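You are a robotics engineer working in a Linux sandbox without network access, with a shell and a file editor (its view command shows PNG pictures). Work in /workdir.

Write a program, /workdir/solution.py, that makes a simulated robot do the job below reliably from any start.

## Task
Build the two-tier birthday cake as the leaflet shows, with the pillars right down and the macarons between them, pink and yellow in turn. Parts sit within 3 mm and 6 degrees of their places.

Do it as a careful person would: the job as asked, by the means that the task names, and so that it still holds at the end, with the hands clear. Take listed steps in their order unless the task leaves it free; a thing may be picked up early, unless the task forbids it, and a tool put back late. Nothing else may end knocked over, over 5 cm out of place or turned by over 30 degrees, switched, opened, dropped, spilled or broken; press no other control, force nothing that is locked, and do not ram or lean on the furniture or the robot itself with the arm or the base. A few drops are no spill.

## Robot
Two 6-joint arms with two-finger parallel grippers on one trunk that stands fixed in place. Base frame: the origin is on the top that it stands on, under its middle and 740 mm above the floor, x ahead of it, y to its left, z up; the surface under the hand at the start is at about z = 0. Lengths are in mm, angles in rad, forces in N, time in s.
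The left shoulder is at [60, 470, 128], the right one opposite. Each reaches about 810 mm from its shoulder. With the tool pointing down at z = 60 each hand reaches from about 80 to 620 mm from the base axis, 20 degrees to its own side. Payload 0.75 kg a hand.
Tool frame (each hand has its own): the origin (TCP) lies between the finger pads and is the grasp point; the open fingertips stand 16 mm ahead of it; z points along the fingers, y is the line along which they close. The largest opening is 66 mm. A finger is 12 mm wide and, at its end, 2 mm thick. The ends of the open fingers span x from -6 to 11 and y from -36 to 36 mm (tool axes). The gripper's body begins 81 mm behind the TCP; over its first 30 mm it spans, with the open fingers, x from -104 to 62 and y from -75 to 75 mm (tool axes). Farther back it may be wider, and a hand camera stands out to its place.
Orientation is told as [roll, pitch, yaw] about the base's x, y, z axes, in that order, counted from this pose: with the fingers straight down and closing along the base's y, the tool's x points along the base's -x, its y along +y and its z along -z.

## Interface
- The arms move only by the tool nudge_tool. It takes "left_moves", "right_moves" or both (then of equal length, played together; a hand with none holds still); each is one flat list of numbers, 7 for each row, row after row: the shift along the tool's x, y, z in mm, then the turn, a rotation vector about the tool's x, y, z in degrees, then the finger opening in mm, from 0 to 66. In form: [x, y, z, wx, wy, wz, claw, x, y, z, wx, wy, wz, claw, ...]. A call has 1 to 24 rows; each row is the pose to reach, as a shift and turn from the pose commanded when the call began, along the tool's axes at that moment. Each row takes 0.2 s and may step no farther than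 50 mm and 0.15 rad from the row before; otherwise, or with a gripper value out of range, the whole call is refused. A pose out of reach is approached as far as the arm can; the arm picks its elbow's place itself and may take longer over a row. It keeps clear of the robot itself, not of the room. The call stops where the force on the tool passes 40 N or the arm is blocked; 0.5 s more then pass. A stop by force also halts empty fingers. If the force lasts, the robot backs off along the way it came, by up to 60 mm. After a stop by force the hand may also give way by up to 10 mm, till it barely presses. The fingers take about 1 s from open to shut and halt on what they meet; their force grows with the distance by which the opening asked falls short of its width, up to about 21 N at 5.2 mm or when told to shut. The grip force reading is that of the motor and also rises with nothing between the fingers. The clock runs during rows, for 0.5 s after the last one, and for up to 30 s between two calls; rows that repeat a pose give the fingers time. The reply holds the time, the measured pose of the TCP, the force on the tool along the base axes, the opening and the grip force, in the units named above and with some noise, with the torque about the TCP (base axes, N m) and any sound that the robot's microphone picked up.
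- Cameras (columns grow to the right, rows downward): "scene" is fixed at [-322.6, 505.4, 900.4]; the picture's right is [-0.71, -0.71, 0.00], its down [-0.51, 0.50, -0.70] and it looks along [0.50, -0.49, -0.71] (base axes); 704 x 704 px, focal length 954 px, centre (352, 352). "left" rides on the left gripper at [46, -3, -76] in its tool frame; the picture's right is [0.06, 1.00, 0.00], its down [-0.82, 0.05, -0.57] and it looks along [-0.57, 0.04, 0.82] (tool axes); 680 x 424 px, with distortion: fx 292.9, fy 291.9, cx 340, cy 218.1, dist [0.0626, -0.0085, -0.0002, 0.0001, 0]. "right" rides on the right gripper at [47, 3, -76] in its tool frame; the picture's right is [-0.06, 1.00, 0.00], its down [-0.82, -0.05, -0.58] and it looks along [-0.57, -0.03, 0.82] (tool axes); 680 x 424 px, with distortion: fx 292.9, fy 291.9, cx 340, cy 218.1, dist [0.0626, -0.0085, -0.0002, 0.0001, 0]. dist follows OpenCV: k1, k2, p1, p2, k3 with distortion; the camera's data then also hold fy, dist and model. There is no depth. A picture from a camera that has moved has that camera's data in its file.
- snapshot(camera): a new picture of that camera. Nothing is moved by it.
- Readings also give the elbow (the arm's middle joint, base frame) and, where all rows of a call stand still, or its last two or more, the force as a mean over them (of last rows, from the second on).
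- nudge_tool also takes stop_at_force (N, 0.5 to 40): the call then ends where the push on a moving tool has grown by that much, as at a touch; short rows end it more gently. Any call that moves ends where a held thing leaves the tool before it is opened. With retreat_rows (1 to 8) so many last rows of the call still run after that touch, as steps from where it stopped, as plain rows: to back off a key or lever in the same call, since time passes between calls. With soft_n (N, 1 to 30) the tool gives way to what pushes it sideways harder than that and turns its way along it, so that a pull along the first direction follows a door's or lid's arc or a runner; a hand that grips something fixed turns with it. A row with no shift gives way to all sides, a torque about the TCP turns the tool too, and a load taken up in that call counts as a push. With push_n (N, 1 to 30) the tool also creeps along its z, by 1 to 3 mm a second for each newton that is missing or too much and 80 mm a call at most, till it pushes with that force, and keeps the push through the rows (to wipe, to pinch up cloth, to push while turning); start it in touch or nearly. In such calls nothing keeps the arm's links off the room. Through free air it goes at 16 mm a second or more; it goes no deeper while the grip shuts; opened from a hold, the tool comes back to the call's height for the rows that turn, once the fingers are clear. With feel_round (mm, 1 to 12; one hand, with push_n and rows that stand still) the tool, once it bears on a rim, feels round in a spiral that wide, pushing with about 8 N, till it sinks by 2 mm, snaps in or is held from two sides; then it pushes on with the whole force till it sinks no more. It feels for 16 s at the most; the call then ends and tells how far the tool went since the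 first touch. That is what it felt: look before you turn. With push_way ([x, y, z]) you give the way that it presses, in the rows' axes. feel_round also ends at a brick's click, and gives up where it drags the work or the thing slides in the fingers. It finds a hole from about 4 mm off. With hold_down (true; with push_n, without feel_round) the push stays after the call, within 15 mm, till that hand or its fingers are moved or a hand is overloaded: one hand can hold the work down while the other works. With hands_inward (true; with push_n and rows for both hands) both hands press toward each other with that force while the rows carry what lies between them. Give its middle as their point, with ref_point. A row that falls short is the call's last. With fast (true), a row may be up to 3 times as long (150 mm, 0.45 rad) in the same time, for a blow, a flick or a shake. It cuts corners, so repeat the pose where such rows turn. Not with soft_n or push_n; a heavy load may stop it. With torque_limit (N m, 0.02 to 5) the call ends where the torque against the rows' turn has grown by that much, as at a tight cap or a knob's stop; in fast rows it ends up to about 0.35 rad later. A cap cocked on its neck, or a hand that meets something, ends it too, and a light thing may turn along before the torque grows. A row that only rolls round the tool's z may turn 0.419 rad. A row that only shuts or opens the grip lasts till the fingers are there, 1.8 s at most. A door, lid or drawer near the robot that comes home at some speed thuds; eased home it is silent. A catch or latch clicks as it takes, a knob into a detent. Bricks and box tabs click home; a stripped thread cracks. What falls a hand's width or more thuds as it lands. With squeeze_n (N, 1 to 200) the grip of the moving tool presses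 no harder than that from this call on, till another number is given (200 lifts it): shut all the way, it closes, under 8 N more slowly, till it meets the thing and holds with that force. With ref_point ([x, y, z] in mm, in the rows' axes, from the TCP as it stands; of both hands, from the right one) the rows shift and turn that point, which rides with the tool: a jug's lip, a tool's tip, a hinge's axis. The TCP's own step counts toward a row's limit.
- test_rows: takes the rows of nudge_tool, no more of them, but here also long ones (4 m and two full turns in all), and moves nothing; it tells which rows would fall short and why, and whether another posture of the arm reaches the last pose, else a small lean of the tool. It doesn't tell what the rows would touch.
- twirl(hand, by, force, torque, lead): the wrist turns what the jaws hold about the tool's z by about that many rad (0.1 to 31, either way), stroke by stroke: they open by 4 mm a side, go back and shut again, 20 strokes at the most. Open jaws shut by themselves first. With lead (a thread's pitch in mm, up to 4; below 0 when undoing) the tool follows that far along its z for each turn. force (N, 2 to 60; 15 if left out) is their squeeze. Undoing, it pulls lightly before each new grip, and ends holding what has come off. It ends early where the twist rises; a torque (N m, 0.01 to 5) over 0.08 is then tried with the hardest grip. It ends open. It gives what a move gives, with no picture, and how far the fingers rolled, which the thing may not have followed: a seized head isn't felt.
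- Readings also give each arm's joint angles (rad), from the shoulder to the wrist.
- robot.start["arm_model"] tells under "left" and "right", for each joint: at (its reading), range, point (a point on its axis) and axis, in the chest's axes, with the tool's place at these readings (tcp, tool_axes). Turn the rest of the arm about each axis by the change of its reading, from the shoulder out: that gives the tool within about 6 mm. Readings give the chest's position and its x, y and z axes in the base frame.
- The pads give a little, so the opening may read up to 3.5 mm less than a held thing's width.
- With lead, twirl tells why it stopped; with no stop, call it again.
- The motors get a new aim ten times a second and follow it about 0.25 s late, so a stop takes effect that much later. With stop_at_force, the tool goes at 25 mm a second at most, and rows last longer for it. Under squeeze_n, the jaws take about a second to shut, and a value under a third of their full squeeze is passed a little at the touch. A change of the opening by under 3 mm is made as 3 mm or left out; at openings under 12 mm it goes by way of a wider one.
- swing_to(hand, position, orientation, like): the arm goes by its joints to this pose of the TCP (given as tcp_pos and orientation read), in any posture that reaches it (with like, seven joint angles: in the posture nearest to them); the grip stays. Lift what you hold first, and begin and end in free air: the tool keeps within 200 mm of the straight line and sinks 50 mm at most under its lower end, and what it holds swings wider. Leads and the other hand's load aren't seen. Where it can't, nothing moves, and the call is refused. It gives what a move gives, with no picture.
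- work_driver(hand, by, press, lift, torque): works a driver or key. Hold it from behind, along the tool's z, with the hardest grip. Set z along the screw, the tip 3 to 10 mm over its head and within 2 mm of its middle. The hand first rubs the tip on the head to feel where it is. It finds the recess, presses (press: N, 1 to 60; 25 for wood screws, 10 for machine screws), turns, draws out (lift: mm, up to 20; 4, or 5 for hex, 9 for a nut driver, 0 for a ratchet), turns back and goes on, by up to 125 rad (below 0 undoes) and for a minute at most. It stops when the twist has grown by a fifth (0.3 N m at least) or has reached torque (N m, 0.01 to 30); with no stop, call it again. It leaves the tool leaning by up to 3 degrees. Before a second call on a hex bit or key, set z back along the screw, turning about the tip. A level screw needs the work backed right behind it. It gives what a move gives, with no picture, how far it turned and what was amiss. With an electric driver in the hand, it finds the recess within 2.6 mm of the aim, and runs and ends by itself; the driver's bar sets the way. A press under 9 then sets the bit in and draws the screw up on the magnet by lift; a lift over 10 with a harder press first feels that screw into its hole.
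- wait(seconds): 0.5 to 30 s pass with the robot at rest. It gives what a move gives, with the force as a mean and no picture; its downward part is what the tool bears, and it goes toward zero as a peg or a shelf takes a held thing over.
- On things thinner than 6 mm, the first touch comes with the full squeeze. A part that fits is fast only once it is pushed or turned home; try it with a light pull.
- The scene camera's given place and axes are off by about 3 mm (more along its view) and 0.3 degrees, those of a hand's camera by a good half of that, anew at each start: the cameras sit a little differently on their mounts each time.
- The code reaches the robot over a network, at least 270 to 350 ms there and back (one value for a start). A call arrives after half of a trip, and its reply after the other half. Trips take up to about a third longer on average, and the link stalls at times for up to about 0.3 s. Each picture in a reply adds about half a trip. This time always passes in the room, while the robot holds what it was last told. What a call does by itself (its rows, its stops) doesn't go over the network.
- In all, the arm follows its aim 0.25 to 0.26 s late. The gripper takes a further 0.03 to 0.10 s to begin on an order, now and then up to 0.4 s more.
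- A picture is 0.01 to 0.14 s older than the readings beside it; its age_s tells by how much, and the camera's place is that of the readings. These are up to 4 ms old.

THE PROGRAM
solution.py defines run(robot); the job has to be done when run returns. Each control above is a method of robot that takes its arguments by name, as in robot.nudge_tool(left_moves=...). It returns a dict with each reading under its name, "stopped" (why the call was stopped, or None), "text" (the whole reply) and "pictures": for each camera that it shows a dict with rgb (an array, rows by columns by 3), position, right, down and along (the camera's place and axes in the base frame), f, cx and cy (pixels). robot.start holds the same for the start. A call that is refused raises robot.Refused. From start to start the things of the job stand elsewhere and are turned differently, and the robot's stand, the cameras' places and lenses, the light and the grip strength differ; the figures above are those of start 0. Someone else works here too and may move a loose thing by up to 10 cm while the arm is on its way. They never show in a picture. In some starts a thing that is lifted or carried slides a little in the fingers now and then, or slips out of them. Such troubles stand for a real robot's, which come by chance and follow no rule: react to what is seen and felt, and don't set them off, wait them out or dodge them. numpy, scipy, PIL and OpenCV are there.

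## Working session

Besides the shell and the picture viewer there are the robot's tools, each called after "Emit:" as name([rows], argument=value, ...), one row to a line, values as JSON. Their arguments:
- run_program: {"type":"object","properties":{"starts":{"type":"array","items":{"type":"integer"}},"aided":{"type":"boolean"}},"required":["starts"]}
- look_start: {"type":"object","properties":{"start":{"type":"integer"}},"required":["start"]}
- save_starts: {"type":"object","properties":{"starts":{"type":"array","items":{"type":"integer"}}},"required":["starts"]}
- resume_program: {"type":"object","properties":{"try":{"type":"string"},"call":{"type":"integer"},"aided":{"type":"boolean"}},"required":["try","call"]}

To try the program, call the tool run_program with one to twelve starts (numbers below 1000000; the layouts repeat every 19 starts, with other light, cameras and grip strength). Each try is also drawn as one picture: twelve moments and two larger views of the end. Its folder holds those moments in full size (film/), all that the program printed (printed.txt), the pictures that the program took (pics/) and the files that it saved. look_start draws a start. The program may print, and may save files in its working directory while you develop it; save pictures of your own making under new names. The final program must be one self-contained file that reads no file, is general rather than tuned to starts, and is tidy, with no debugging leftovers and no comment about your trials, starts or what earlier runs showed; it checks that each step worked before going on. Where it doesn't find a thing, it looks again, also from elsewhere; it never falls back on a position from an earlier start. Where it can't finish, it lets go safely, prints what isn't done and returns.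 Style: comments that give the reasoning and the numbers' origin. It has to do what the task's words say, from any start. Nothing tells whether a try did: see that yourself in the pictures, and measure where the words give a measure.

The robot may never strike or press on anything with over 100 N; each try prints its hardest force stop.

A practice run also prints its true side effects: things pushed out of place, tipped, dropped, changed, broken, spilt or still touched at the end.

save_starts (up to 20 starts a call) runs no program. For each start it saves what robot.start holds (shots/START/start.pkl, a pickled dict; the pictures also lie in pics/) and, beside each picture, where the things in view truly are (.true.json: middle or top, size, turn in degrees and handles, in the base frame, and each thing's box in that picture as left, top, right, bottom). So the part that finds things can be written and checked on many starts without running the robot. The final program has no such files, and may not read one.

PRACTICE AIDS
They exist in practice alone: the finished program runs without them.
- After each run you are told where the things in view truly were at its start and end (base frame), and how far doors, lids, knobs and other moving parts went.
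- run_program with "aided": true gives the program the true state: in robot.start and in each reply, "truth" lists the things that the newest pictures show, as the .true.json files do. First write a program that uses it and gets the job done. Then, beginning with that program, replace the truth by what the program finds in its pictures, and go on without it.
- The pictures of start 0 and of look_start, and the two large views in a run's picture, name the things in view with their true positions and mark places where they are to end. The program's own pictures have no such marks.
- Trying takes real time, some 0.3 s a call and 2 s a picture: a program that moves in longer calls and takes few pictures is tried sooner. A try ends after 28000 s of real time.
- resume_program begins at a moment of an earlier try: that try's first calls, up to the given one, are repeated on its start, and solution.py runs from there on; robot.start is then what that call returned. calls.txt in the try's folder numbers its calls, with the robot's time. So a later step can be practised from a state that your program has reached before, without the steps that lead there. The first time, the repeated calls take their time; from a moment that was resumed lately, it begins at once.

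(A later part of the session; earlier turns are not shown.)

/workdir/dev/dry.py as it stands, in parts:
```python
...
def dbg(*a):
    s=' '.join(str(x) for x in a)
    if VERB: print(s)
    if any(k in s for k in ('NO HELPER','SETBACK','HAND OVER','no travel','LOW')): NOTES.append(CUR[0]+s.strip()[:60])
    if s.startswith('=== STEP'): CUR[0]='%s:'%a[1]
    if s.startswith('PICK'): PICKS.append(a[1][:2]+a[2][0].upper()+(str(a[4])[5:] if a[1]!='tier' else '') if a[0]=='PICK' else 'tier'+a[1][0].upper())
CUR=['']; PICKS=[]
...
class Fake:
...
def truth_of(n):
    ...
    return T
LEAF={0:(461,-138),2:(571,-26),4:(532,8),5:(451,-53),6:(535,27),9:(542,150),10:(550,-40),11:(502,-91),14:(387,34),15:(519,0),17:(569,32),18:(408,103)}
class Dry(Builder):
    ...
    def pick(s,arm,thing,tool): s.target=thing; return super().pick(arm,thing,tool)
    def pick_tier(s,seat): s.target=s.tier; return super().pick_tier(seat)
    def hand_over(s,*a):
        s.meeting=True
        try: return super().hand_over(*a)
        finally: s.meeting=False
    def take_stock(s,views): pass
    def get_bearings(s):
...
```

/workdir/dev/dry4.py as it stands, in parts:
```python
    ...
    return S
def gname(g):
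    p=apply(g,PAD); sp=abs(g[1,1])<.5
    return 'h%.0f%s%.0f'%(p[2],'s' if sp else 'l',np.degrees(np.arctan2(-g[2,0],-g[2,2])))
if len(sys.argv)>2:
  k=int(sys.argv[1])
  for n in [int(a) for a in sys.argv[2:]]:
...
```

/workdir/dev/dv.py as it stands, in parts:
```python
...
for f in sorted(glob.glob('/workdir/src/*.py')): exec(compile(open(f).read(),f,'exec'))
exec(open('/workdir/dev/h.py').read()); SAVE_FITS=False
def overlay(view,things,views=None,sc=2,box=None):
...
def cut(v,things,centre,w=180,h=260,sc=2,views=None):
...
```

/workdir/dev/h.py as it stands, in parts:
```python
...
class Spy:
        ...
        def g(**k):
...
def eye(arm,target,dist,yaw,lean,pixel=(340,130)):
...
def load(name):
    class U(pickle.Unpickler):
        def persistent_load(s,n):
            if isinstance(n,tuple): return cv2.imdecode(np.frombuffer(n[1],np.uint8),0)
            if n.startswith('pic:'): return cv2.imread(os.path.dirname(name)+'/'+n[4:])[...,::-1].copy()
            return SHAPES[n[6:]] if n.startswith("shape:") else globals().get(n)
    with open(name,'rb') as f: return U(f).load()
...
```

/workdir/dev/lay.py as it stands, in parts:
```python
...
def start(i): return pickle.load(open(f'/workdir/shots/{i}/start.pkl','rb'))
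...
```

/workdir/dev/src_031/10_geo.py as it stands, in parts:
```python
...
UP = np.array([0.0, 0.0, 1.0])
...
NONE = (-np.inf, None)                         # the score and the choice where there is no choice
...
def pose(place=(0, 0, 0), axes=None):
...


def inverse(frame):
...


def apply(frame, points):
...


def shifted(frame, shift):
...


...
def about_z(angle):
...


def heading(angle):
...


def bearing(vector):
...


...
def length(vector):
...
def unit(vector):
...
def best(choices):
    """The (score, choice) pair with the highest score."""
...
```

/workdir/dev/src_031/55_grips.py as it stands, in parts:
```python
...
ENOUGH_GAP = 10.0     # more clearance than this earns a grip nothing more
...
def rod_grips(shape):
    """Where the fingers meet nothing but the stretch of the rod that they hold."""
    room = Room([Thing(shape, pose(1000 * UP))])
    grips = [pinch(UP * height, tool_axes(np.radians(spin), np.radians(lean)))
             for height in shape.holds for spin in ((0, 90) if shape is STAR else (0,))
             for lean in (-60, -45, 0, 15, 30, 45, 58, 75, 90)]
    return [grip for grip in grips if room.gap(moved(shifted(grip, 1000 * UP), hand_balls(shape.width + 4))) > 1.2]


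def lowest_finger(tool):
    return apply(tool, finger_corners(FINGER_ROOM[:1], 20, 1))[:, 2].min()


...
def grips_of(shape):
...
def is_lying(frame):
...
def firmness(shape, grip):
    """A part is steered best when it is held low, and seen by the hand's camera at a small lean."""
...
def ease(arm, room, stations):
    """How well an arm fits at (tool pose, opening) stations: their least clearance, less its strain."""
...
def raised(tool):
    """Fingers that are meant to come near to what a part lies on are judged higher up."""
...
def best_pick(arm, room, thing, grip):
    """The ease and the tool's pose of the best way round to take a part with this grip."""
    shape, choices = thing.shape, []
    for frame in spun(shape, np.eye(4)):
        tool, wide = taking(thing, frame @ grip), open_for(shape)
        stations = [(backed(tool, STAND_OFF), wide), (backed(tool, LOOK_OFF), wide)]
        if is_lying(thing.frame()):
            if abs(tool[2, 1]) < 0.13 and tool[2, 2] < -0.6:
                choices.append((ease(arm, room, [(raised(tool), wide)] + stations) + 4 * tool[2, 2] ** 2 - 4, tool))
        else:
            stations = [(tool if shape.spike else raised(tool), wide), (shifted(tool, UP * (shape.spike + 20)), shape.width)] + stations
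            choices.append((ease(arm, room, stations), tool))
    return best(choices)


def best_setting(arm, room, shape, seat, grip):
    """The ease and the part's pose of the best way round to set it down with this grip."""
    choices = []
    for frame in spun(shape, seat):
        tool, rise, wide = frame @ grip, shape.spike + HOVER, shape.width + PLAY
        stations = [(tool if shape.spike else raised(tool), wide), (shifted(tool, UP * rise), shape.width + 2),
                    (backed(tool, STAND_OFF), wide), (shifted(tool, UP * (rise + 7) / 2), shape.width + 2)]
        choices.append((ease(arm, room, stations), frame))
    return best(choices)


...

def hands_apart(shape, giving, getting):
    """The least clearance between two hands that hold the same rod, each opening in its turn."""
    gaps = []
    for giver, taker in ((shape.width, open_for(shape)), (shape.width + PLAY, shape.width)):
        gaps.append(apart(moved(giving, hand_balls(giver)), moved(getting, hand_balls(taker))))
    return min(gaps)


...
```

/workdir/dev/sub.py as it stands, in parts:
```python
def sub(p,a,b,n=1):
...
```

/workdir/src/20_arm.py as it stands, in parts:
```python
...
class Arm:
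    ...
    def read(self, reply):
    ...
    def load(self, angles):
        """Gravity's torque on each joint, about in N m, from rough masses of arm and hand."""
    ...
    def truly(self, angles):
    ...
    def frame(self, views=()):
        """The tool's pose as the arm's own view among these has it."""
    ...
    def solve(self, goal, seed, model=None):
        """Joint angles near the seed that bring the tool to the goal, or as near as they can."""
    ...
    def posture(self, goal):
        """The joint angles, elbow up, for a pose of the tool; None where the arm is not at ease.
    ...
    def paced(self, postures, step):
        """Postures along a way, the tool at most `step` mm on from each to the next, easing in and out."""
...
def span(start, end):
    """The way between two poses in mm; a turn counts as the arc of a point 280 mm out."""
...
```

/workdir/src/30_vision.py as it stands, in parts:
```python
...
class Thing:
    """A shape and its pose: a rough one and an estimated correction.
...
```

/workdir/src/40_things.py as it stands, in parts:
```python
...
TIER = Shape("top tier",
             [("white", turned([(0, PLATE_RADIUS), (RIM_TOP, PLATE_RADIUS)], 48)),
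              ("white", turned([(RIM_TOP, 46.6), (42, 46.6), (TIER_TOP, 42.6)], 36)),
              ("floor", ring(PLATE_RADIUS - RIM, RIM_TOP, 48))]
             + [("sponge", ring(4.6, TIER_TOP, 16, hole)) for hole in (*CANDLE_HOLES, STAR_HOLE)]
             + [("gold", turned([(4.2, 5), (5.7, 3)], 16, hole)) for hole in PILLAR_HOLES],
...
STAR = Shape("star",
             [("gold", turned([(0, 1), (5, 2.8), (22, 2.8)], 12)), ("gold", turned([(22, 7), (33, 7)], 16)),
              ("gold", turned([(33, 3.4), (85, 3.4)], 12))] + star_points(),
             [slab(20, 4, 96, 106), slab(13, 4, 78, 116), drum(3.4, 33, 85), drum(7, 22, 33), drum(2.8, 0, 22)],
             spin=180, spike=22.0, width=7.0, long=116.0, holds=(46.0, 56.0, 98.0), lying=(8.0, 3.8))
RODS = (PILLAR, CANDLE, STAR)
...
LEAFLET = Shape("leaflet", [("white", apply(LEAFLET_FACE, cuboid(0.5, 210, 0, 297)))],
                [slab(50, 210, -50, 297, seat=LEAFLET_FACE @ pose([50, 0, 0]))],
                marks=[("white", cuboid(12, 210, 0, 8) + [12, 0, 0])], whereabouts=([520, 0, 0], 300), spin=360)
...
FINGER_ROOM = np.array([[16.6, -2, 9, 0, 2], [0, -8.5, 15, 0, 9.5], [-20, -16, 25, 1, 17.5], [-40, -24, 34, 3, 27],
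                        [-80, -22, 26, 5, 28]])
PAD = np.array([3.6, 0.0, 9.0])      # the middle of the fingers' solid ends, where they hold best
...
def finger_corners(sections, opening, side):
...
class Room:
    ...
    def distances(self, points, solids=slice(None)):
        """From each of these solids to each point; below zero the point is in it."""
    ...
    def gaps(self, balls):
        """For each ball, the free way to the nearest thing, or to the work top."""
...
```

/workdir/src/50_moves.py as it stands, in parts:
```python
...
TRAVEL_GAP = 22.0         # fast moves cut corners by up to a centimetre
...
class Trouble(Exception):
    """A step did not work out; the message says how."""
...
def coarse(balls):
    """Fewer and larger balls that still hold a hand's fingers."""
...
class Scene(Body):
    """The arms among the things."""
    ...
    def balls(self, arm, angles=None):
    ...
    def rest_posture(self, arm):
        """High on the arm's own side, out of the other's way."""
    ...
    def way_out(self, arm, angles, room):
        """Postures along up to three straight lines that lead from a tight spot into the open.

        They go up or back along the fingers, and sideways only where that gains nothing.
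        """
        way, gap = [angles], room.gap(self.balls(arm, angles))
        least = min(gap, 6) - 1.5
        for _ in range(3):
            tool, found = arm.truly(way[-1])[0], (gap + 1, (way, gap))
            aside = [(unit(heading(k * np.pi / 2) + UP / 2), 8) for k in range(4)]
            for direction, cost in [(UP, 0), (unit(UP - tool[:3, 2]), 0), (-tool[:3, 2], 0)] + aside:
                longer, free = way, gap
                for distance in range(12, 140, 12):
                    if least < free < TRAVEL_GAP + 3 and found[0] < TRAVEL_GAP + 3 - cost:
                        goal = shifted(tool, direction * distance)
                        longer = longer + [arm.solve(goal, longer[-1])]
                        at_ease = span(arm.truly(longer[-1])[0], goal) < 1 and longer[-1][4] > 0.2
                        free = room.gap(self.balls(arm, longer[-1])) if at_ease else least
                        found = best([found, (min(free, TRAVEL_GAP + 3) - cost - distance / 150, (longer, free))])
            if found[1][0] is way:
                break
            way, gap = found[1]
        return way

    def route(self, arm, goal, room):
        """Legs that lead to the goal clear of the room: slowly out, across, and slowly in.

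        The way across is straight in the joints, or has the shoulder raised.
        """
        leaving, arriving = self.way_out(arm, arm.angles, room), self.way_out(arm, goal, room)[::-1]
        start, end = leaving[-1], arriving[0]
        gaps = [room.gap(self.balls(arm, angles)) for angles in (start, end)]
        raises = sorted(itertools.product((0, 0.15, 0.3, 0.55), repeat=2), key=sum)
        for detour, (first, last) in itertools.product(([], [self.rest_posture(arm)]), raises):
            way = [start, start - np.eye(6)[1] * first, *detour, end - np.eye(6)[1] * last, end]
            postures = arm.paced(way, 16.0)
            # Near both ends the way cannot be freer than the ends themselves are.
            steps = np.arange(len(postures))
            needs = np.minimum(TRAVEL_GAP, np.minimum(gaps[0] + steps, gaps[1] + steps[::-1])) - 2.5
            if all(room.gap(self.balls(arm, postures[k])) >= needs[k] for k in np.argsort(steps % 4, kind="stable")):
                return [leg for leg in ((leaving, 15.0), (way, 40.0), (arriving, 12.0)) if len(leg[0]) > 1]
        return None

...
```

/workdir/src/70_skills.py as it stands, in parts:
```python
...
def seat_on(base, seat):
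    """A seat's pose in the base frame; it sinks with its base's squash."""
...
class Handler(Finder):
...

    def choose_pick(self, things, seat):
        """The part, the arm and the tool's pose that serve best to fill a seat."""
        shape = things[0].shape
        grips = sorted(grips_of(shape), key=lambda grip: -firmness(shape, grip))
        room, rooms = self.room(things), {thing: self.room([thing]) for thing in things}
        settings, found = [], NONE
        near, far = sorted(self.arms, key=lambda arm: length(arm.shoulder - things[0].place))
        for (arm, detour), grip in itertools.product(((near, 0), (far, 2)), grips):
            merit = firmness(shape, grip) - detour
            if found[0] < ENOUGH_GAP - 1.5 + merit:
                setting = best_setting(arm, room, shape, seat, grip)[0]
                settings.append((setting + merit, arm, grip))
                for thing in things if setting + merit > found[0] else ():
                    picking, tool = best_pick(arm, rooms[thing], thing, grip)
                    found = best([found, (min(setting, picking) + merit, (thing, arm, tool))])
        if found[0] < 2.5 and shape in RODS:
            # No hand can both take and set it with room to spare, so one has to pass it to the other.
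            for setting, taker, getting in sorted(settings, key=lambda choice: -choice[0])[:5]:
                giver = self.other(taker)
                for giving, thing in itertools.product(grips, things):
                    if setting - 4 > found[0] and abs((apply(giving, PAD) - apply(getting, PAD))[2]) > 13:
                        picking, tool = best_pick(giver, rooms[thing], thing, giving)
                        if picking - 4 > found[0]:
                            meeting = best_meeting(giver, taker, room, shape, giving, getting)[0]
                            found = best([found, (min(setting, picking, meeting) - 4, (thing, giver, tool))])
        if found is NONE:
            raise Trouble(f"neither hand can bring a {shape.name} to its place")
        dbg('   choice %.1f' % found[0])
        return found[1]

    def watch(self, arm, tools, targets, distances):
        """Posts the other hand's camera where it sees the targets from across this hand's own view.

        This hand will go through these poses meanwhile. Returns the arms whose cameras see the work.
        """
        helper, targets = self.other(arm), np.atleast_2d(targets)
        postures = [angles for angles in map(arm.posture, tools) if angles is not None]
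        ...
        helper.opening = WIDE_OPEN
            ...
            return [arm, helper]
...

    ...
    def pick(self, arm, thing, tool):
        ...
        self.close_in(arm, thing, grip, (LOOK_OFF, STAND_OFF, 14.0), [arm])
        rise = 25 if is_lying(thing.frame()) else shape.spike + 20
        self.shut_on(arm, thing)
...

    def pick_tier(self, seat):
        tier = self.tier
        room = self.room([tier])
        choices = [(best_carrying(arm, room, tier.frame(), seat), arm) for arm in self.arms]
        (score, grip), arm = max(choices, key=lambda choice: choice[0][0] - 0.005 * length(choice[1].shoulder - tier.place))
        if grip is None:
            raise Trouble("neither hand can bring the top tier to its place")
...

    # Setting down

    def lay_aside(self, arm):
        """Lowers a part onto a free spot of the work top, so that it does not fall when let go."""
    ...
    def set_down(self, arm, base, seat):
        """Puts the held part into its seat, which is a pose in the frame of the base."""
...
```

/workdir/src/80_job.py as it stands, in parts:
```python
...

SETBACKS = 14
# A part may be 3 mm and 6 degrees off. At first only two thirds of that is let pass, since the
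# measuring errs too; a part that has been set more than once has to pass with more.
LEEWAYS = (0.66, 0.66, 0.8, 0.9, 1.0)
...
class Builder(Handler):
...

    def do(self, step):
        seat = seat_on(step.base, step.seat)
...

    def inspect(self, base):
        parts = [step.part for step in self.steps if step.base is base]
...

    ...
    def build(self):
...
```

```bash
cd /workdir; cat dev/sub.py; cat dev/o.py; cat dev/dry2.py; V=1 python3 dev/dry.py 1 | grep -A12 "STEP 7" | cut -c1-200 | head -40; python3 - <<'E'
import pickle,numpy as np
s=pickle.load(open('/workdir/shots/0/start.pkl','rb'))
print(s['arm_model']['left'])
E
```

```text
def sub(p,a,b,n=1):
    p='/workdir/'+p; s=open(p).read(); assert s.count(a)>=1,(p,a); open(p,'w').write(s.replace(a,b) if n==0 else s.replace(a,b,n))
def cut(p,a,b,new):
    """replace from the start of a up to (not including) b; b=None means to the end"""
    p='/workdir/'+p; s=open(p).read(); i=s.index(a); j=len(s) if b is None else s.index(b,i); open(p,'w').write(s[:i]+new+s[j:])
exec(open('/workdir/dev/dv.py').read()); fit=_fit
exec(open('/workdir/dev/w.py').read())
STARTS=(19,21,23,24,25,28,29,30,33,34,36,37)
dbg=print
def quiet():
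    global dbg; dbg=lambda *a:None
def getsv(n):
    D=load(f'/workdir/runs/030_start{n}/sv.pkl')
    for v in D['views']+D['close']: v.balance(1.0)
    return D
def prep(n):
    D=getsv(n); V=D['views']; S=D['S']
    for arm in S.arms:
        own=[v for v in V if v.arm is arm]; g=CELLS[50:190:4,90:350:4]
        arm.gain=128/np.median(np.vstack([v.sample(v.project(g))[v.shows(v.project(g))] for v in own]),0)
        for v in V+D['close']:
            if v.arm is arm: v.balance(arm.gain)
    return D,V,S
def fingers(v):
    arm=v.arm; b=v.blocked.copy(); v.blocked[:]=0
    ends = Shape("fingers", [("black", finger_corners(FINGER, v.gap, side)) for side in (-1, 1)], [])
    f = Thing(ends, arm.tool, arm).doubt([0.3, 0.05, 0.3, 0, 0, 0], arm.tool[:3, :3])
    a=agreement(_fit([v], [f], (10, 6, 3, 2), [arm.calibration]), f); v.blocked=b; return a
__name__='x'; exec(open('/workdir/dev/dry.py').read())
import collections
def post(self, arm, targets, liking, distances, busy=None):
    ok=Scene.post(self,arm,targets,liking,distances,busy)
    if not ok:
        targets = np.atleast_2d(targets); C=collections.Counter(); room = self.room(balls=None if busy is None else coarse(busy)); r0=self.room()
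        for distance, yaw, lean in itertools.product(distances, np.radians(range(-180, 180, 15)), (0, 0.2, 0.4, 0.6, 0.8)):
            tool = aimed(arm, targets[0], distance, yaw, lean); angles = arm.posture(tool)
            if angles is None: continue
            eye = apply(tool, arm.camera[:3, 3])
            C[(r0.gap(self.balls(arm, angles)) > TRAVEL_GAP + 6, room.gap(self.balls(arm, angles)) > TRAVEL_GAP + 6, int(room.in_sight(eye, targets).sum()), (cdist(np.linspace(targets[0], eye, 30)[1:], busy[:, :3]) - busy[:, 3]).min() > 0)]+=1
        print(CUR[0],arm.side,targets[0],[(tuple(int(x) for x in k),v) for k,v in sorted(C.items())])
    return ok
Dry.post=post
def travel(self,arm,goal,priority=True):
    try: Scene.travel(self,arm,goal,priority)
    except Trouble as t:
        other=self.other(arm); room = self.room(balls=coarse(self.balls(other)))
        if goal.ndim==2: goal=arm.solve(goal,arm.posture(goal))
        lv,ar=self.way_out(arm, arm.angles, room), self.way_out(arm, goal, room)
        print(CUR[0],t,'from',arm.tool[:3,3],'to',arm.truly(goal)[0][:3,3],'leave',[round(room.gap(self.balls(arm,q)),1) for q in lv],'arr',[round(room.gap(self.balls(arm,q)),1) for q in ar],'other',other.tool[:3,3])
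        raise
Dry.travel=travel
for n in [int(a) for a in sys.argv[1:]]:
    S=Dry(Fake(pickle.load(open(f'/workdir/shots/{n}/start.pkl','rb')))); S.T=truth_of(n); S.build()
=== STEP 7 call 120 t 380 
   choice 4.4
PICK pink macaron right [-0.47 -0.   13.74] lean 15 call 120 380
      close 
      close 
      close 
   around [ 0. -0. -0.] 
Setback: the right arm has no free way
!!! SETBACK the right arm has no free way call 127 t 397
   (no travel) the right arm has no free way
   (no travel) the right arm has no free way
   (no travel) the right arm has no free way
   (no travel) the right arm has no free way
{'at': [0.92206, 0.38624, 0.0, 1.01683, 0.00087, 1.76191, 0.91682], 'range': [[-3.05433, 3.05433], [-1.81514, 1.22173], [0.0, 0.0], [0.03491, 3.10669], [-3.05433, 3.05433], [-1.8326, 2.19911], [-3.05433, 3.05433]], 'point': [[60.0, 470.0, -48.0], [60.0, 470.0, 0.0], [60.0, 470.0, 0.0], [161.6, 336.0, 255.5], [280.8, 178.9, 288.9], [340.4, 100.3, 305.5], [338.8, 102.2, 200.8]], 'axis': [[0.0, 0.0, -1.0], [0.7968, 0.6043, 0.0], [0.0, 0.0, 0.0], [0.7968, 0.6043, 0.0], [-0.5958, 0.7856, -0.1669], [0.7969, 0.6041, -0.0008], [0.0149, -0.0182, 0.9997]], 'slides': [False, False, False, False, False, False, False], 'tcp': [337.5, 103.9, 105.9], 'tool_axes': [[-0.9999, 0.0044, 0.0141], [0.0047, 0.9998, 0.0181], [-0.0141, 0.0182, -0.9997]]}
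```

```bash
cd /workdir; python3 dev/dry2.py 1 9 2>&1 | grep -v Setback | cut -c1-330 | head -20; python3 dev/dry5.py 1 9 14 18; cat dev/dry5.py
```

```text
7: the right arm has no free way from [ 351.09 -106.68   43.36] to [296.51 -12.28 107.36] leave [np.float64(3.3)] arr [np.float64(12.5), np.float64(20.7), np.float64(26.2)] other [265.43 384.83 291.43]
7: the right arm has no free way from [ 351.09 -106.68   43.36] to [  77.88 -229.74  315.  ] leave [np.float64(3.3)] arr [np.float64(179.6)] other [265.43 384.83 291.43]
7: the right arm has no free way from [ 351.09 -106.68   43.36] to [ 277.88 -199.74  315.  ] leave [np.float64(3.3)] arr [np.float64(179.0)] other [265.43 384.83 291.43]
7: the right arm has no free way from [ 351.09 -106.68   43.36] to [ 307.88 -129.74  315.  ] leave [np.float64(3.3)] arr [np.float64(160.3)] other [265.43 384.83 291.43]
7: the right arm has no free way from [ 351.09 -106.68   43.36] to [ 227.88 -209.74  315.  ] leave [np.float64(3.3)] arr [np.float64(181.7)] other [265.43 384.83 291.43]
7: the right arm has no free way from [ 351.09 -106.68   43.36] to [ 237.88 -439.74  315.  ] leave [np.float64(3.3)] arr [np.float64(170.2)] other [265.43 384.83 291.43]
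7: the right arm has no free way from [ 351.09 -106.68   43.36] to [ 265.45 -384.84  291.43] leave [np.float64(3.3)] arr [np.float64(172.2)] other [265.43 384.83 291.43]
7: the right arm has no free way from [ 351.09 -106.68   43.36] to [ 102.63 -279.88  315.  ] leave [np.float64(3.3)] arr [np.float64(174.0)] other [265.43 384.83 291.43]
7: the right arm has no free way from [ 351.09 -106.68   43.36] to [ 302.63 -249.88  315.  ] leave [np.float64(3.3)] arr [np.float64(180.9)] other [265.43 384.83 291.43]
7: the right arm has no free way from [ 351.09 -106.68   43.36] to [ 332.63 -179.88  315.  ] leave [np.float64(3.3)] arr [np.float64(166.6)] other [265.43 384.83 291.43]
7: the right arm has no free way from [ 351.09 -106.68   43.36] to [ 252.63 -259.89  315.  ] leave [np.float64(3.3)] arr [np.float64(181.5)] other [265.43 384.83 291.43]
7: the right arm has no free way from [ 351.09 -106.68   43.36] to [ 262.63 -489.89  315.  ] leave [np.float64(3.3)] arr [np.float64(176.2)] other [265.43 384.83 291.43]
7: the right arm has no free way from [ 351.09 -106.68   43.36] to [ 265.45 -384.84  291.43] leave [np.float64(3.3)] arr [np.float64(172.2)] other [265.43 384.83 291.43]
0: the left arm has no free way from [218.78 283.22 169.59] to [390.64  19.6  171.59] leave [np.float64(26.6)] arr [np.float64(12.2), np.float64(24.2), np.float64(36.2)] other [ 265.42 -384.79  291.43]
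0: the left arm has no free way from [218.78 283.22 169.59] to [ 77.88 270.26 315.  ] leave [np.float64(26.6)] arr [np.float64(9.5), np.float64(13.3), np.float64(17.5), np.float64(22.2), np.float64(27.4)] other [ 265.42 -384.79  291.43]
import sys; A=sys.argv[1:]; sys.argv=sys.argv[:1]; exec(open('/workdir/dev/dry4.py').read())
ims=[]
for n in map(int,A):
    S=scene(n,9); im=np.full((420,420,3),255,np.uint8); P=lambda p:np.int32(np.c_[520-p[:,1],560-p[:,0]]*.75)
    for t in S.things:
        for seat,(hx,hy,r,hh) in t.shape.solids:
            c=(cuboid(hx,hy,-hh,hh)[:,None]+ring(r,0,16)).reshape(-1,3); cv2.polylines(im,[cv2.convexHull(P(apply(t.frame()@seat,c)))],True,(0,0,200) if t.shape is CANDLE else (0,150,200) if t.shape is STAR else (0,0,0))
    cv2.putText(im,str(n),(5,20),0,.7,(0,0,255),2); ims.append(im)
sheet(ims,4,'/workdir/v/a.jpg')
```

View /workdir/v/a.jpg

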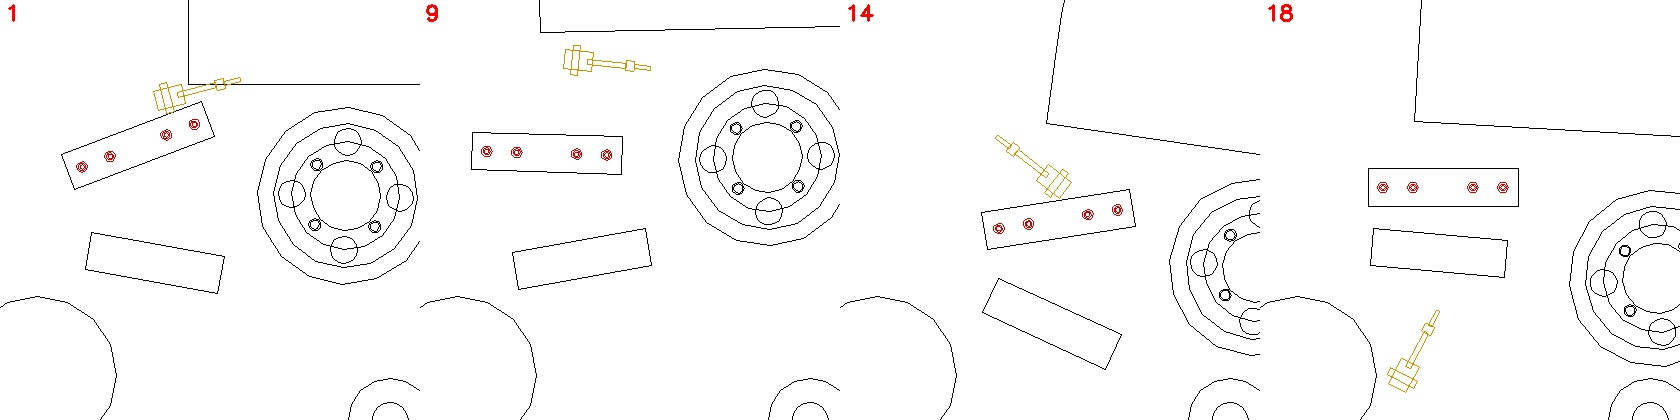

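```bash
cd /workdir; cat > /tmp/e.py <<'E'
exec(open('/workdir/dev/sub.py').read())
# escape ways and routes
cut('src/50_moves.py','        They go up or back along the fingers, and','                longer, free = way, gap','''        They go up or back along the fingers, and sideways only where that gains nothing.
        """
        way, gap = [angles], room.gap(self.balls(arm, angles))
        least = min(gap, 6) - 1.5
        aside = [(unit(heading(k * np.pi / 4) + UP * slope), 8) for slope in (0.6, 0) for k in range(8)]
        for _ in range(3):
            tool, found = arm.truly(way[-1])[0], (gap + 1, (way, gap))
            for direction, cost in [(UP, 0), (unit(UP - tool[:3, 2]), 0), (-tool[:3, 2], 0)] + aside:
''')
cut('src/50_moves.py','                for distance in range(12, 140, 12):','            if found[1][0] is way:','''                for distance in range(12, 140, 12):
                    if least < free < TRAVEL_GAP + 3 and found[0] < gap + (TRAVEL_GAP + 3 - gap) * worth - distance / 150:
                        goal = shifted(tool, direction * distance)
                        longer = longer + [arm.solve(goal, longer[-1])]
                        at_ease = span(arm.truly(longer[-1])[0], goal) < 1 and longer[-1][4] > 0.2
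                        free = room.gap(self.balls(arm, longer[-1])) if at_ease else least
                        gain = min(free, TRAVEL_GAP + 3) - gap
                        found = best([found, (gap + gain * worth - distance / 150, (longer, free))])
''')
sub('src/50_moves.py',"UP * slope), 8) for slope","UP * slope), 0.6) for slope")
sub('src/50_moves.py',"for direction, cost in [(UP, 0), (unit(UP - tool[:3, 2]), 0), (-tool[:3, 2], 0)] + aside:","for direction, worth in [(UP, 1), (unit(UP - tool[:3, 2]), 1), (-tool[:3, 2], 1)] + aside:")
sub('src/50_moves.py',"(gap + 1, (way, gap))","(0.3, (way, gap))")
sub('src/50_moves.py',"found[0] < gap + (TRAVEL_GAP + 3 - gap) * worth","found[0] < (TRAVEL_GAP + 3 - gap) * worth")
sub('src/50_moves.py',"(gap + gain * worth - distance / 150","(gain * worth - distance / 150")
sub('src/50_moves.py',"or has the shoulder raised.","or has the shoulder or the elbow raised.")
cut('src/50_moves.py',"        raises = sorted(","            postures = arm.paced(way, 16.0)",'''        raises = [np.eye(6)[joint] * angle for joint, angle in ((1, 0), (1, 0.15), (2, 0.3), (1, 0.3), (2, 0.6), (1, 0.55))]
        pairs = sorted(itertools.product(range(len(raises)), repeat=2), key=sum)
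        for detour, (first, last) in itertools.product(([], [self.rest_posture(arm)]), pairs):
            way = [start, np.maximum(start - raises[first], arm.limits[:, 0] + 0.1), *detour,
                   np.maximum(end - raises[last], arm.limits[:, 0] + 0.1), end]
''')
# grips
sub('src/55_grips.py',"for spin in ((0, 90) if shape is STAR else (0,))","for spin in ((0, 90, 80, 100) if shape is STAR else (0,))")
sub('src/55_grips.py',"(-60, -45, 0, 15, 30, 45, 58, 75, 90)","(-90, -75, -60, -45, 0, 15, 30, 45, 58, 67, 75, 82, 90, 105)")
sub('src/40_things.py',"holds=(46.0, 56.0, 98.0)","holds=(46.0, 55.0, 64.0, 98.0)")
sub('src/55_grips.py',"return apply(tool, finger_corners(FINGER_ROOM[:1], 20, 1))[:, 2].min()","return min(apply(tool, finger_corners(FINGER_ROOM[:1], 20, side))[:, 2].min() for side in (-1, 1))")
sub('src/55_grips.py',"abs(tool[2, 1]) < 0.13","abs(tool[2, 1]) < 0.2")
sub('src/55_grips.py',"ease(arm, room, [(raised(tool), wide)] + stations) + 4 * tool[2, 2] ** 2 - 4, tool)","ease(arm, room, [(raised(tool), wide)] + stations) + 4 * (tool[2, 2] ** 2 - abs(tool[2, 1]) - 1), tool)")
cut('src/55_grips.py',"\n\ndef hands_apart",None,"\n\n")
sub('src/55_grips.py','''def best_setting(arm, room, shape, seat, grip):
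    """The ease and the part's pose of the best way round to set it down with this grip."""''','''def best_setting(arm, room, shape, seat, grip):
    """The ease and the part's pose of the best way round to set it down with this grip."""''')
# choosing
cut('src/70_skills.py',"    def choose_pick(","    def watch(",'''    def choose_pick(self, things, seat, least=-np.inf):
        """The part, the arm and the tool's pose that serve best to fill a seat, if their score is over `least`."""
        shape = things[0].shape
        grips = sorted(grips_of(shape), key=lambda grip: -firmness(shape, grip))
        room, rooms = self.room(things), {thing: self.room([thing]) for thing in things}
        found = (least, None)
        near, far = sorted(self.arms, key=lambda arm: length(arm.shoulder - things[0].place))
        for (arm, detour), grip in itertools.product(((near, 0), (far, 2)), grips):
            merit = firmness(shape, grip) - detour
            if found[0] < ENOUGH_GAP - 1.5 + merit:
                setting = best_setting(arm, room, shape, seat, grip)[0]
                for thing in things if setting + merit > found[0] else ():
                    picking, tool = best_pick(arm, rooms[thing], thing, grip)
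                    found = best([found, (min(setting, picking) + merit, (thing, arm, tool))])
        return found if found[1] else NONE

''')
cut('src/70_skills.py',"    def hand_over(","    # Setting down","")
sub('src/70_skills.py',"rise = 25 if is_lying(thing.frame()) else shape.spike + 20","rise = 12 if is_lying(thing.frame()) or not shape.spike else shape.spike + 14")
cut('src/80_job.py',"    def do(self, step):","    def inspect(",'''    def stopovers(self, step):
        """Where a part can wait for another grip: the star turned in its hole, other parts in a free seat."""
        if step.shape is STAR:
            return [step.seat @ pose(axes=about_z(spin)) for spin in np.radians([90, 60, 120, 30, 150])]
        return [other.seat for other in self.steps if other.shape is step.shape and other is not step and not other.done]

    def plan(self, step):
        """The part, the arm, the tool's pose and the seat to go to: its own, or a stopover if that is much easier."""
        placed = [other.part for other in self.steps if other.done]
        parts = [thing for thing in self.things if thing.shape is step.shape and thing not in placed]
        if not parts or step.base not in self.things:
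            raise Trouble(f"a {step.shape.name} or its place is not to be seen")
        # A part that is on the cake but not in its place would be in the way.
        parts = [part for part in parts if part.holder is step.base] or parts
        score, choice = self.choose_pick(parts, seat_on(step.base, step.seat))
        found = (score, choice and (*choice, step.seat))
        for seat in self.stopovers(step):
            if found[0] < ENOUGH_GAP - 2 - STOPOVER:
                waiting = Thing(step.shape, seat_on(step.base, seat), step.base)
                onward = self.choose_pick([waiting], seat_on(step.base, step.seat), found[0] + STOPOVER, parts)[0]
                score, choice = self.choose_pick(parts, waiting.frame(), found[0] + STOPOVER) if onward > NONE[0] else NONE
                found = best([found, (min(score, onward) - STOPOVER, choice and (*choice, seat))])
        if found[1] is None:
            raise Trouble(f"neither hand can bring a {step.shape.name} to its place")
        dbg('   choice %.1f' % found[0], 'STOPOVER' * (found[1][3] is not step.seat))
        return found[1]

    def do(self, step):
        arm, seat = next((arm for arm in self.arms if arm.held), None), step.seat
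        if arm is None and step.shape is TIER:
            arm = self.pick_tier(seat_on(step.base, seat))
        elif arm is None:
            thing, arm, tool, seat = self.plan(step)
            dbg('PICK', thing.shape.name, arm.side, gname(inverse(thing.frame()) @ tool), 'call', self.robot.n, self.robot.t)
            self.pick(arm, thing, tool)
        if step.shape is not TIER:
            seats = (seat for seat in [seat, step.seat] + self.stopovers(step)
                     if best_setting(arm, self.room(), step.shape, seat_on(step.base, seat), inverse(arm.held.local)) is not NONE)
            seat = next(seats, None)
        if seat is None:
            self.lay_aside(arm)
            raise Trouble(f"the {step.shape.name} cannot be set down as it is held")
        for other in self.steps:
            other.part = arm.held if other is step else None if other.part is arm.held else other.part
        self.set_down(arm, step.base, seat)
        step.tries += 1

''')
sub('src/80_job.py',"SETBACKS = 14\n","SETBACKS = 14\nSTOPOVER = 5.0        # mm of clearance that it is worth to set a part down twice\n")
sub('src/70_skills.py',"def choose_pick(self, things, seat, least=-np.inf):","def choose_pick(self, things, seat, least=-np.inf, gone=()):")
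sub('src/70_skills.py',"room, rooms = self.room(things), {thing: self.room([thing]) for thing in things}","room, rooms = self.room([*things, *gone]), {thing: self.room([thing, *gone]) for thing in things}")
sub('src/70_skills.py','''        tier = self.tier
        room = self.room([tier])
''','''        tier = self.tier
        if tier not in self.things or self.cake not in self.things:
            raise Trouble("a cake is not to be seen")
        room = self.room([tier])
''')
open('/workdir/dev/h.py','a').write('''
def gname(g):
    p=apply(g,PAD); h=g[:2,1]
    return 'h%.0f/%.0f%s'%(p[2],np.degrees(np.arctan2(-g[2,0],-g[2,2])),'s' if abs(h[0])>.9 else '')
''')
sub('dev/dry.py',"PICKS.append(a[1][:2]+a[2][0].upper()+(str(a[4])[5:] if a[1]!='tier' else '') if a[0]=='PICK' else 'tier'+a[1][0].upper())","PICKS.append(a[1][:2]+a[2][0].upper()+(a[3] if a[1] in('star','candle') else a[3].split('/')[1].strip('s')) if a[0]=='PICK' else 'tier'+a[1][0].upper())")
sub('dev/dry.py',"'HAND OVER',","'STOPOVER',")
cut('dev/dry.py',"    def hand_over(","    def take_stock(","")
E
python3 /tmp/e.py; cat dev/dv.py | head; sed -n '/def way_out/,/return None/p' src/50_moves.py;  (python3 dev/dry.py 0 1 2 3 4 5 6 7 8 > /tmp/d1.txt 2>&1 &) ; python3 dev/dry.py 9 10 11 12 13 14 15 16 17 18 > /tmp/d2.txt 2>&1; sleep 5; cat /tmp/d1.txt /tmp/d2.txt | cut -c1-420
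```

```text
"""dev helpers: load src modules, draw overlays"""
import sys,os,glob,pickle,json
import numpy as np, cv2
np.set_printoptions(suppress=True,linewidth=200,precision=2)
for f in sorted(glob.glob('/workdir/src/*.py')): exec(compile(open(f).read(),f,'exec'))
exec(open('/workdir/dev/h.py').read()); SAVE_FITS=False
def overlay(view,things,views=None,sc=2,box=None):
    im=cv2.resize(np.clip(view.rgb,0,255).astype(np.uint8),None,fx=sc,fy=sc,interpolation=cv2.INTER_CUBIC)[...,::-1].copy()
    for t in things:
        fr=t.drawn(views or [view]); pts,nr,num=outline(view,t.pieces,fr)
    def way_out(self, arm, angles, room):
        """Postures along up to three straight lines that lead from a tight spot into the open.

        They go up or back along the fingers, and sideways only where that gains nothing.
        """
        way, gap = [angles], room.gap(self.balls(arm, angles))
        least = min(gap, 6) - 1.5
        aside = [(unit(heading(k * np.pi / 4) + UP * slope), 0.6) for slope in (0.6, 0) for k in range(8)]
        for _ in range(3):
            tool, found = arm.truly(way[-1])[0], (0.3, (way, gap))
            for direction, worth in [(UP, 1), (unit(UP - tool[:3, 2]), 1), (-tool[:3, 2], 1)] + aside:
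                longer, free = way, gap
                for distance in range(12, 140, 12):
                    if least < free < TRAVEL_GAP + 3 and found[0] < (TRAVEL_GAP + 3 - gap) * worth - distance / 150:
                        goal = shifted(tool, direction * distance)
                        longer = longer + [arm.solve(goal, longer[-1])]
                        at_ease = span(arm.truly(longer[-1])[0], goal) < 1 and longer[-1][4] > 0.2
                        free = room.gap(self.balls(arm, longer[-1])) if at_ease else least
                        gain = min(free, TRAVEL_GAP + 3) - gap
                        found = best([found, (gain * worth - distance / 150, (longer, free))])
            if found[1][0] is way:
                break
            way, gap = found[1]
        return way

    def route(self, arm, goal, room):
        """Legs that lead to the goal clear of the room: slowly out, across, and slowly in.

        The way across is straight in the joints, or has the shoulder or the elbow raised.
        """
        leaving, arriving = self.way_out(arm, arm.angles, room), self.way_out(arm, goal, room)[::-1]
        start, end = leaving[-1], arriving[0]
        gaps = [room.gap(self.balls(arm, angles)) for angles in (start, end)]
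        raises = [np.eye(6)[joint] * angle for joint, angle in ((1, 0), (1, 0.15), (2, 0.3), (1, 0.3), (2, 0.6), (1, 0.55))]
        pairs = sorted(itertools.product(range(len(raises)), repeat=2), key=sum)
        for detour, (first, last) in itertools.product(([], [self.rest_posture(arm)]), pairs):
            way = [start, np.maximum(start - raises[first], arm.limits[:, 0] + 0.1), *detour,
                   np.maximum(end - raises[last], arm.limits[:, 0] + 0.1), end]
            postures = arm.paced(way, 16.0)
            # Near both ends the way cannot be freer than the ends themselves are.
            steps = np.arange(len(postures))
            needs = np.minimum(TRAVEL_GAP, np.minimum(gaps[0] + steps, gaps[1] + steps[::-1])) - 2.5
            if all(room.gap(self.balls(arm, postures[k])) >= needs[k] for k in np.argsort(steps % 4, kind="stable")):
                return [leg for leg in ((leaving, 15.0), (way, 40.0), (arriving, 12.0)) if len(leg[0]) > 1]
        return None
0 done 14 t 728 cpu 17 gap -0.5 9:close_in elbow 553 piL30 piL30 piL30 piL30 piR-0 yeR-0 yeR-0 piR-0 tierR stLh47/75s caLh43/45s caRh43/45 caLh43/45s caLh43/30 []
1 done 9 t 586 cpu 27 gap 3.0 7:pick elbow 555 piL30 piL30 piL30 piL30 piR42 yeR30 yeR-0 piR15 tierR ['9:!!! SETBACK neither hand can bring a star to its place call ', '9:!!! SETBACK neither hand can bring a star to its place call ', '9:!!! SETBACK neither hand can bring a star to its place call ']
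2 done 14 t 690 cpu 15 gap -1.3 9:close_in elbow 536 piL45 piL30 piL30 piL30 piR-0 yeR-0 yeR15 piR-0 tierR stRh47/75s caLh43/58 caRh43/45 caLh43/45 caLh43/30s ['6:NO HELPER', '7:NO HELPER']
3 done 14 t 734 cpu 17 gap -0.8 9:close_in elbow 547 piL30 piL30 piL30 piL30 piL15 yeR30 yeR-0 piR-0 tierR stLh55/82s caLh43/45s caLh43/75s caLh43/45s caLh43/30s []
4 done 14 t 717 cpu 17 gap -0.6 9:close_in elbow 536 piL30 piL30 piL30 piL30 piL15 yeR30 yeR15 piR-0 tierR stLh64/90s caLh43/58 caLh43/75 caLh43/45 caLh43/30s ['11:NO HELPER']
5 done 14 t 805 cpu 26 gap -0.6 9:close_in elbow 554 piL30 piL30 piL30 piL30 piL30 yeR-0 yeR15 piR-0 tierR stLh49/-60s caLh43/30 caLh43/67 caLh43/45 caLh43/45 caLh43/30 ['11:NO HELPER', '12:!!! SETBACK the left arm has no free way call 192 t 642']
6 done 14 t 748 cpu 20 gap -0.3 9:close_in elbow 536 piL30 piL30 piL30 piL30 piL15 yeR30 yeR-0 piR-0 tierR stLh47/75s caLh43/58 caLh43/30 caRh43/45 caLh43/45 caLh43/30 ['11:choice 1.5 STOPOVER']
7 done 14 t 734 cpu 22 gap -1.7 11:close_in elbow 548 piL30 piL30 piL30 piL30 piL15 yeL30 yeR-0 piR-0 tierR stLh47/75s caLh43/30 caLh43/67 caLh43/45 caLh43/30s []
8 done 14 t 723 cpu 20 gap -0.4 9:close_in elbow 543 piL30 piL30 piL30 piL30 piL15 yeR30 yeR-0 piR-20 tierR stLh47/75s caLh43/45 caLh43/75 caLh43/45 caLh43/30 []
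9 done 14 t 759 cpu 24 gap -0.7 9:close_in elbow 548 piL30 piL30 piL30 piL30 piL-0 yeR30 yeR15 piR-0 tierR stLh47/75s caLh43/45s caLh43/67 caLh43/45s caLh43/30s ['0:!!! SETBACK the left arm has no free way call 34 t 106', '0:(no travel) the left arm has no free way', '11:NO HELPER']
10 done 14 t 749 cpu 20 gap -0.6 9:close_in elbow 548 piL30 piL30 piL30 piL30 piL15 yeR-0 yeR-0 piR-0 tierR stLh64/-90s caLh43/45 caLh43/30 caRh43/45 caLh43/45 caLh43/30 ['11:choice 1.5 STOPOVER']
11 done 14 t 723 cpu 17 gap -0.1 9:close_in elbow 536 piL30 piL30 piL30 piL30 piR42 yeR30 yeR-0 piR-0 tierR stLh47/75s caLh43/45s caLh43/75 caLh43/45 caLh43/30 ['11:NO HELPER']
12 done 14 t 721 cpu 16 gap -0.3 9:close_in elbow 546 piL30 piL30 piL30 piL30 piR42 yeR-0 yeR-0 piR-0 tierR stLh47/75s caLh43/58s caRh43/45 caLh43/45s caLh43/30 []
13 done 14 t 746 cpu 19 gap -0.4 9:close_in elbow 536 piL30 piL30 piL30 piL30 piL30 yeR-0 yeR-0 piR30 tierR stLh47/75s caLh43/45s caLh43/30s caRh43/45 caLh43/45 caLh43/30 ['11:choice 1.5 STOPOVER']
14 done 14 t 808 cpu 26 gap -0.7 9:close_in elbow 539 piL30 piL30 piL30 piL30 piR-0 yeR-0 yeR15 piR-0 tierR stLh64/90s stRh46/30 caLh43/45 caLh43/30 caRh43/45 caLh43/45s caLh43/30 ['6:NO HELPER', '7:NO HELPER', '9:choice -0.7 STOPOVER', '11:choice 0.9 STOPOVER']
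15 done 14 t 721 cpu 20 gap -0.7 9:close_in elbow 553 piL30 piL30 piL30 piL30 piR42 yeR-0 yeR-0 piR-0 tierR stLh56/82s caLh43/45s caRh43/58 caLh43/45 caLh43/30 ['6:NO HELPER', '7:NO HELPER']
16 done 14 t 727 cpu 21 gap -0.0 9:close_in elbow 547 piL30 piL30 piL30 piL30 piL15 yeR-0 yeR-0 piR-0 tierR stLh47/67s caLh43/45s caLh43/67 caLh43/45 caLh43/30s []
17 done 14 t 719 cpu 19 gap -0.1 9:close_in elbow 536 piL30 piL30 piL30 piL30 piR42 yeR42 yeR30 piR-0 tierR stLh47/75s caLh43/45 caLh43/67s caLh43/45 caLh43/30s ['11:NO HELPER']
18 done 14 t 806 cpu 28 gap -0.7 9:close_in elbow 551 piL30 piL30 piL30 piL30 piR-0 yeR-0 yeR-0 piR-0 tierR stLh64/90s stRh46/30 caLh43/30 caLh43/30s caRh43/45 caLh43/45 caLh43/30 ['7:NO HELPER', '9:choice -1.9 STOPOVER', '11:choice 1.4 STOPOVER']
```

```bash
cd /workdir; cat > /tmp/l.py <<'E'
exec(open('/workdir/dev/o.py').read())
for n in (0,1,2,3,4,5,14,17):
    f=sorted(glob.glob(f'runs/031_start{n}/st*.pkl'))[0]; S=load(f)
    t=[t for t in S.stock if t.shape is LEAFLET][0]; print(n,t.place,np.degrees(bearing(t.frame()[:3,0])))
E
python3 /tmp/l.py; python3 dev/dry2.py 5 9 2>&1 | grep -v Setback | cut -c1-330 | head -20
```

```text
11: right [223.   -18.   169.24] [((0, 0, 0, 0), 1), ((0, 0, 0, 1), 1), ((0, 0, 3, 0), 28), ((0, 0, 3, 1), 40), ((1, 0, 3, 0), 61), ((1, 0, 3, 1), 46), ((1, 1, 3, 0), 3), ((1, 1, 3, 1), 34)]
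12: the left arm has no free way from [176.34 -30.5  213.65] to [311.77 255.58 126.62] leave [np.float64(6.9), np.float64(12.8), np.float64(16.1), np.float64(16.4), np.float64(22.1)] arr [np.float64(65.0)] other [ 265.42 -384.78  291.43]
0: the left arm has no free way from [218.78 283.22 163.59] to [390.64  19.6  171.59] leave [np.float64(27.4)] arr [np.float64(12.2), np.float64(24.2), np.float64(36.2)] other [ 265.42 -384.79  291.43]
0: the left arm has no free way from [218.78 283.22 163.59] to [ 77.88 270.26 315.  ] leave [np.float64(27.4)] arr [np.float64(9.5), np.float64(13.3), np.float64(17.5), np.float64(22.2), np.float64(27.4)] other [ 265.42 -384.79  291.43]
11: right [351.05  27.02 169.24] [((0, 0, 3, 0), 3), ((1, 0, 3, 0), 51), ((1, 0, 3, 1), 23), ((1, 1, 3, 0), 2), ((1, 1, 3, 1), 13)]Traceback (most recent call last):
  File "/tmp/l.py", line 3, in <module>
    f=sorted(glob.glob(f'runs/031_start{n}/st*.pkl'))[0]; S=load(f)
                                                            ~~~~^^^
  File "<string>", line 56, in load
  File "<string>", line 55, in persistent_load
KeyError: 'robot'
```

```bash
cd /workdir; sed -i 's/return SHAPES\[n\[6:\]\] if n.startswith("shape:") else globals().get(n)/return SHAPES.get(n[6:]) if n.startswith("shape:") else globals().get(n)/' dev/h.py; python3 /tmp/l.py; cat > /tmp/m.py <<'E'
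import sys; sys.argv=sys.argv[:1]
__name__='x'; exec(open('/workdir/dev/dry.py').read())
def travel(self,arm,goal,priority=True):
    try: Scene.travel(self,arm,goal,priority)
    except Trouble as t:
        other=self.other(arm); room = self.room(balls=coarse(self.balls(other)))
        if goal.ndim==2: goal=arm.solve(goal,arm.posture(goal))
        lv,ar=self.way_out(arm, arm.angles, room), self.way_out(arm, goal, room)
        def who(q):
            b=self.balls(arm,q); g=room.gaps(b); k=g.argmin(); d=room.distances(b[k:k+1,:3])[:,0]
            return '%.0f%s%s'%(g[k],room.owners[d.argmin()].shape.name[:4],b[k].round().astype(int) if g[k]<20 else '')
        print(CUR[0],t,lv[-1],ar[-1])
        for r in (0,.15,.3):
            print(r,[who(q) for q in arm.paced([lv[-1],lv[-1]-np.eye(6)[2]*2*r,ar[-1]-np.eye(6)[1]*r,ar[-1]],30.)])
        raise SystemExit
Dry.travel=travel
for n in (9,5):
    S=Dry(Fake(pickle.load(open(f'/workdir/shots/{n}/start.pkl','rb')))); S.T=truth_of(n)
    try: S.build()
    except SystemExit: pass
E
python3 /tmp/m.py
```

```text
0 [ 463.39 -140.43   -0.  ] -3.1495177437084245
1 [542.51  -2.69  -0.  ] -8.01811389687098
2 [574.25 -29.14  -0.  ] 0.9044506218326767
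3 [506.66 -54.67   0.  ] 0.9739814126345242
4 [537.52  38.49  -0.  ] -5.271428992240324
5 [454.32 -55.15  -0.  ] 0.7374806919439783
14 [391.44  33.04   0.  ] -7.331834425453963
17 [572.57  45.49  -0.  ] 0.6628164865649586
0: the left arm has no free way [ 0.56 -0.62  2.43  0.45  1.01 -1.01] [ 0.92  0.35  1.29  0.05  0.98 -0.11]
0 ['24pill', '15pill[246 261 107   6]', '23pill', '41pill', '64pill', '61larg', '54larg', '53larg', '53larg', '51larg', '47larg', '42larg', '38larg', '36larg']
0.15 ['25pill', '19pill[244 266 118   6]', '27fixt', '27fixt', '27fixt', '39fixt', '53fixt', '69fixt', '87fixt', '101fixt', '113fixt', '125fixt', '128larg', '118larg', '89larg', '61larg', '43larg', '36larg']
0.3 ['25pill', '19pill[244 266 118   6]', '27fixt', '27fixt', '27fixt', '27fixt', '27fixt', '27fixt', '27fixt', '32fixt', '45fixt', '60fixt', '77fixt', '95fixt', '105fixt', '117fixt', '128fixt', '135fixt', '142fixt', '118larg', '89larg', '61larg', '43larg', '36larg']
12: the left arm has no free way [ 1.62  1.05  0.3  -1.22  1.94  1.48] [ 0.86  0.43  1.51 -0.27  1.94  2.78]
0 ['14cand[219 -37 215   1]', '-3cand[221 -20 224   1]', '-4cand[223 -17 180   1]', '-5cand[211 -30 235  20]', '-19cand[222 -23 215  20]', '-17star[225   6 210  20]', '-18cand[253   6 207  20]', '-11cand[266  -9 242  36]', '-9cand[281   8 239  36]', '3star[253  20 290  36]', '15cand[296  20 258  36]', '28top ', '40top ', '49top ', '57top ', '66top ', '76top ', '69cand', '65cand']
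0.15 ['22cand', '26cand', '36star', '31star', '19star[231 -26 259   1]', '8star[230 -13 257   1]', '2star[225 -11 250   1]', '-2star[210  15 277  20]', '-9star[224  27 272  20]', '-1star[235  41 268  20]', '12star[245  55 264  20]', '27star', '42star', '58star', '73star', '88star', '102star', '112top ', '98cand', '79cand', '69cand', '65cand']
0.3 ['22cand', '26cand', '36star', '43star', '51fixt', '58fixt', '66star', '61star', '56star', '53star', '54star', '57star', '61star', '66star', '73star', '83star', '94star', '105star', '116star', '128star', '139cand', '120cand', '99cand', '79cand', '69cand', '65cand']
```

```bash
cd /workdir; cat > /tmp/e.py <<'E'
exec(open('/workdir/dev/sub.py').read())
sub('src/50_moves.py',"or has the shoulder or the elbow raised.","or rises at its ends, straight up or by the shoulder.")
cut('src/50_moves.py',"        raises = [np.eye","            postures = arm.paced(way, 16.0)",'''        ups, downs = ([angles] + [higher for rise in (60, 140, 260) for higher in (
            arm.solve(shifted(arm.truly(angles)[0], UP * rise), angles), angles - np.eye(6)[1] * rise / 450)] for angles in (start, end))
        pairs = sorted(itertools.product(range(len(ups)), repeat=2), key=sum)
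        for detour, (first, last) in itertools.product(([], [self.rest_posture(arm)]), pairs):
            way = [start, ups[first], *detour, downs[last], end]
''')
sub('dev/dry.py',"LEAF={0:(461,-138),","LEAF={1:(542,-3),3:(507,-55),0:(461,-138),")
E
python3 /tmp/e.py; sed -i 's/\[lv\[-1\],lv\[-1\]-np.eye(6)\[2\]\*2\*r,/[lv[-1],lv[-1]-np.eye(6)[1]*2*r,/' /tmp/m.py; python3 /tmp/m.py; python3 dev/dry.py 1
```

```text
12: the left arm has no free way [ 1.62  1.05  0.3  -1.22  1.94  1.48] [ 0.86  0.43  1.51 -0.27  1.94  2.78]
0 ['14cand[219 -37 215   1]', '-3cand[221 -20 224   1]', '-4cand[223 -17 180   1]', '-5cand[211 -30 235  20]', '-19cand[222 -23 215  20]', '-17star[225   6 210  20]', '-18cand[253   6 207  20]', '-11cand[266  -9 242  36]', '-9cand[281   8 239  36]', '3star[253  20 290  36]', '15cand[296  20 258  36]', '28top ', '40top ', '49top ', '57top ', '66top ', '76top ', '69cand', '65cand']
0.15 ['20cand[215 -42 228   1]', '22cand', '29star', '40star', '57fixt', '63fixt', '69star', '54star', '41star', '30star', '29star', '29star', '34star', '43star', '51cand', '62cand', '73star', '84star', '96star', '108star', '112cand', '97cand', '79cand', '69cand', '65cand']
0.3 ['20cand[218 -43 225   1]', '22cand', '29star', '41star', '58fixt', '64fixt', '71fixt', '79fixt', '87fixt', '98fixt', '113fixt', '129fixt', '148fixt', '154fixt', '151star', '138star', '129star', '123star', '117star', '115star', '117star', '122star', '130star', '133star', '138star', '138fixt', '121cand', '99cand', '79cand', '69cand', '65cand']
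1 done 9 t 586 cpu 31 gap 3.0 7:pick elbow 555 piL30 piL30 piL30 piL30 piR42 yeR30 yeR-0 piR15 tierR ['9:!!! SETBACK neither hand can bring a star to its place call ', '9:!!! SETBACK neither hand can bring a star to its place call ', '9:!!! SETBACK neither hand can bring a star to its place call ']
```

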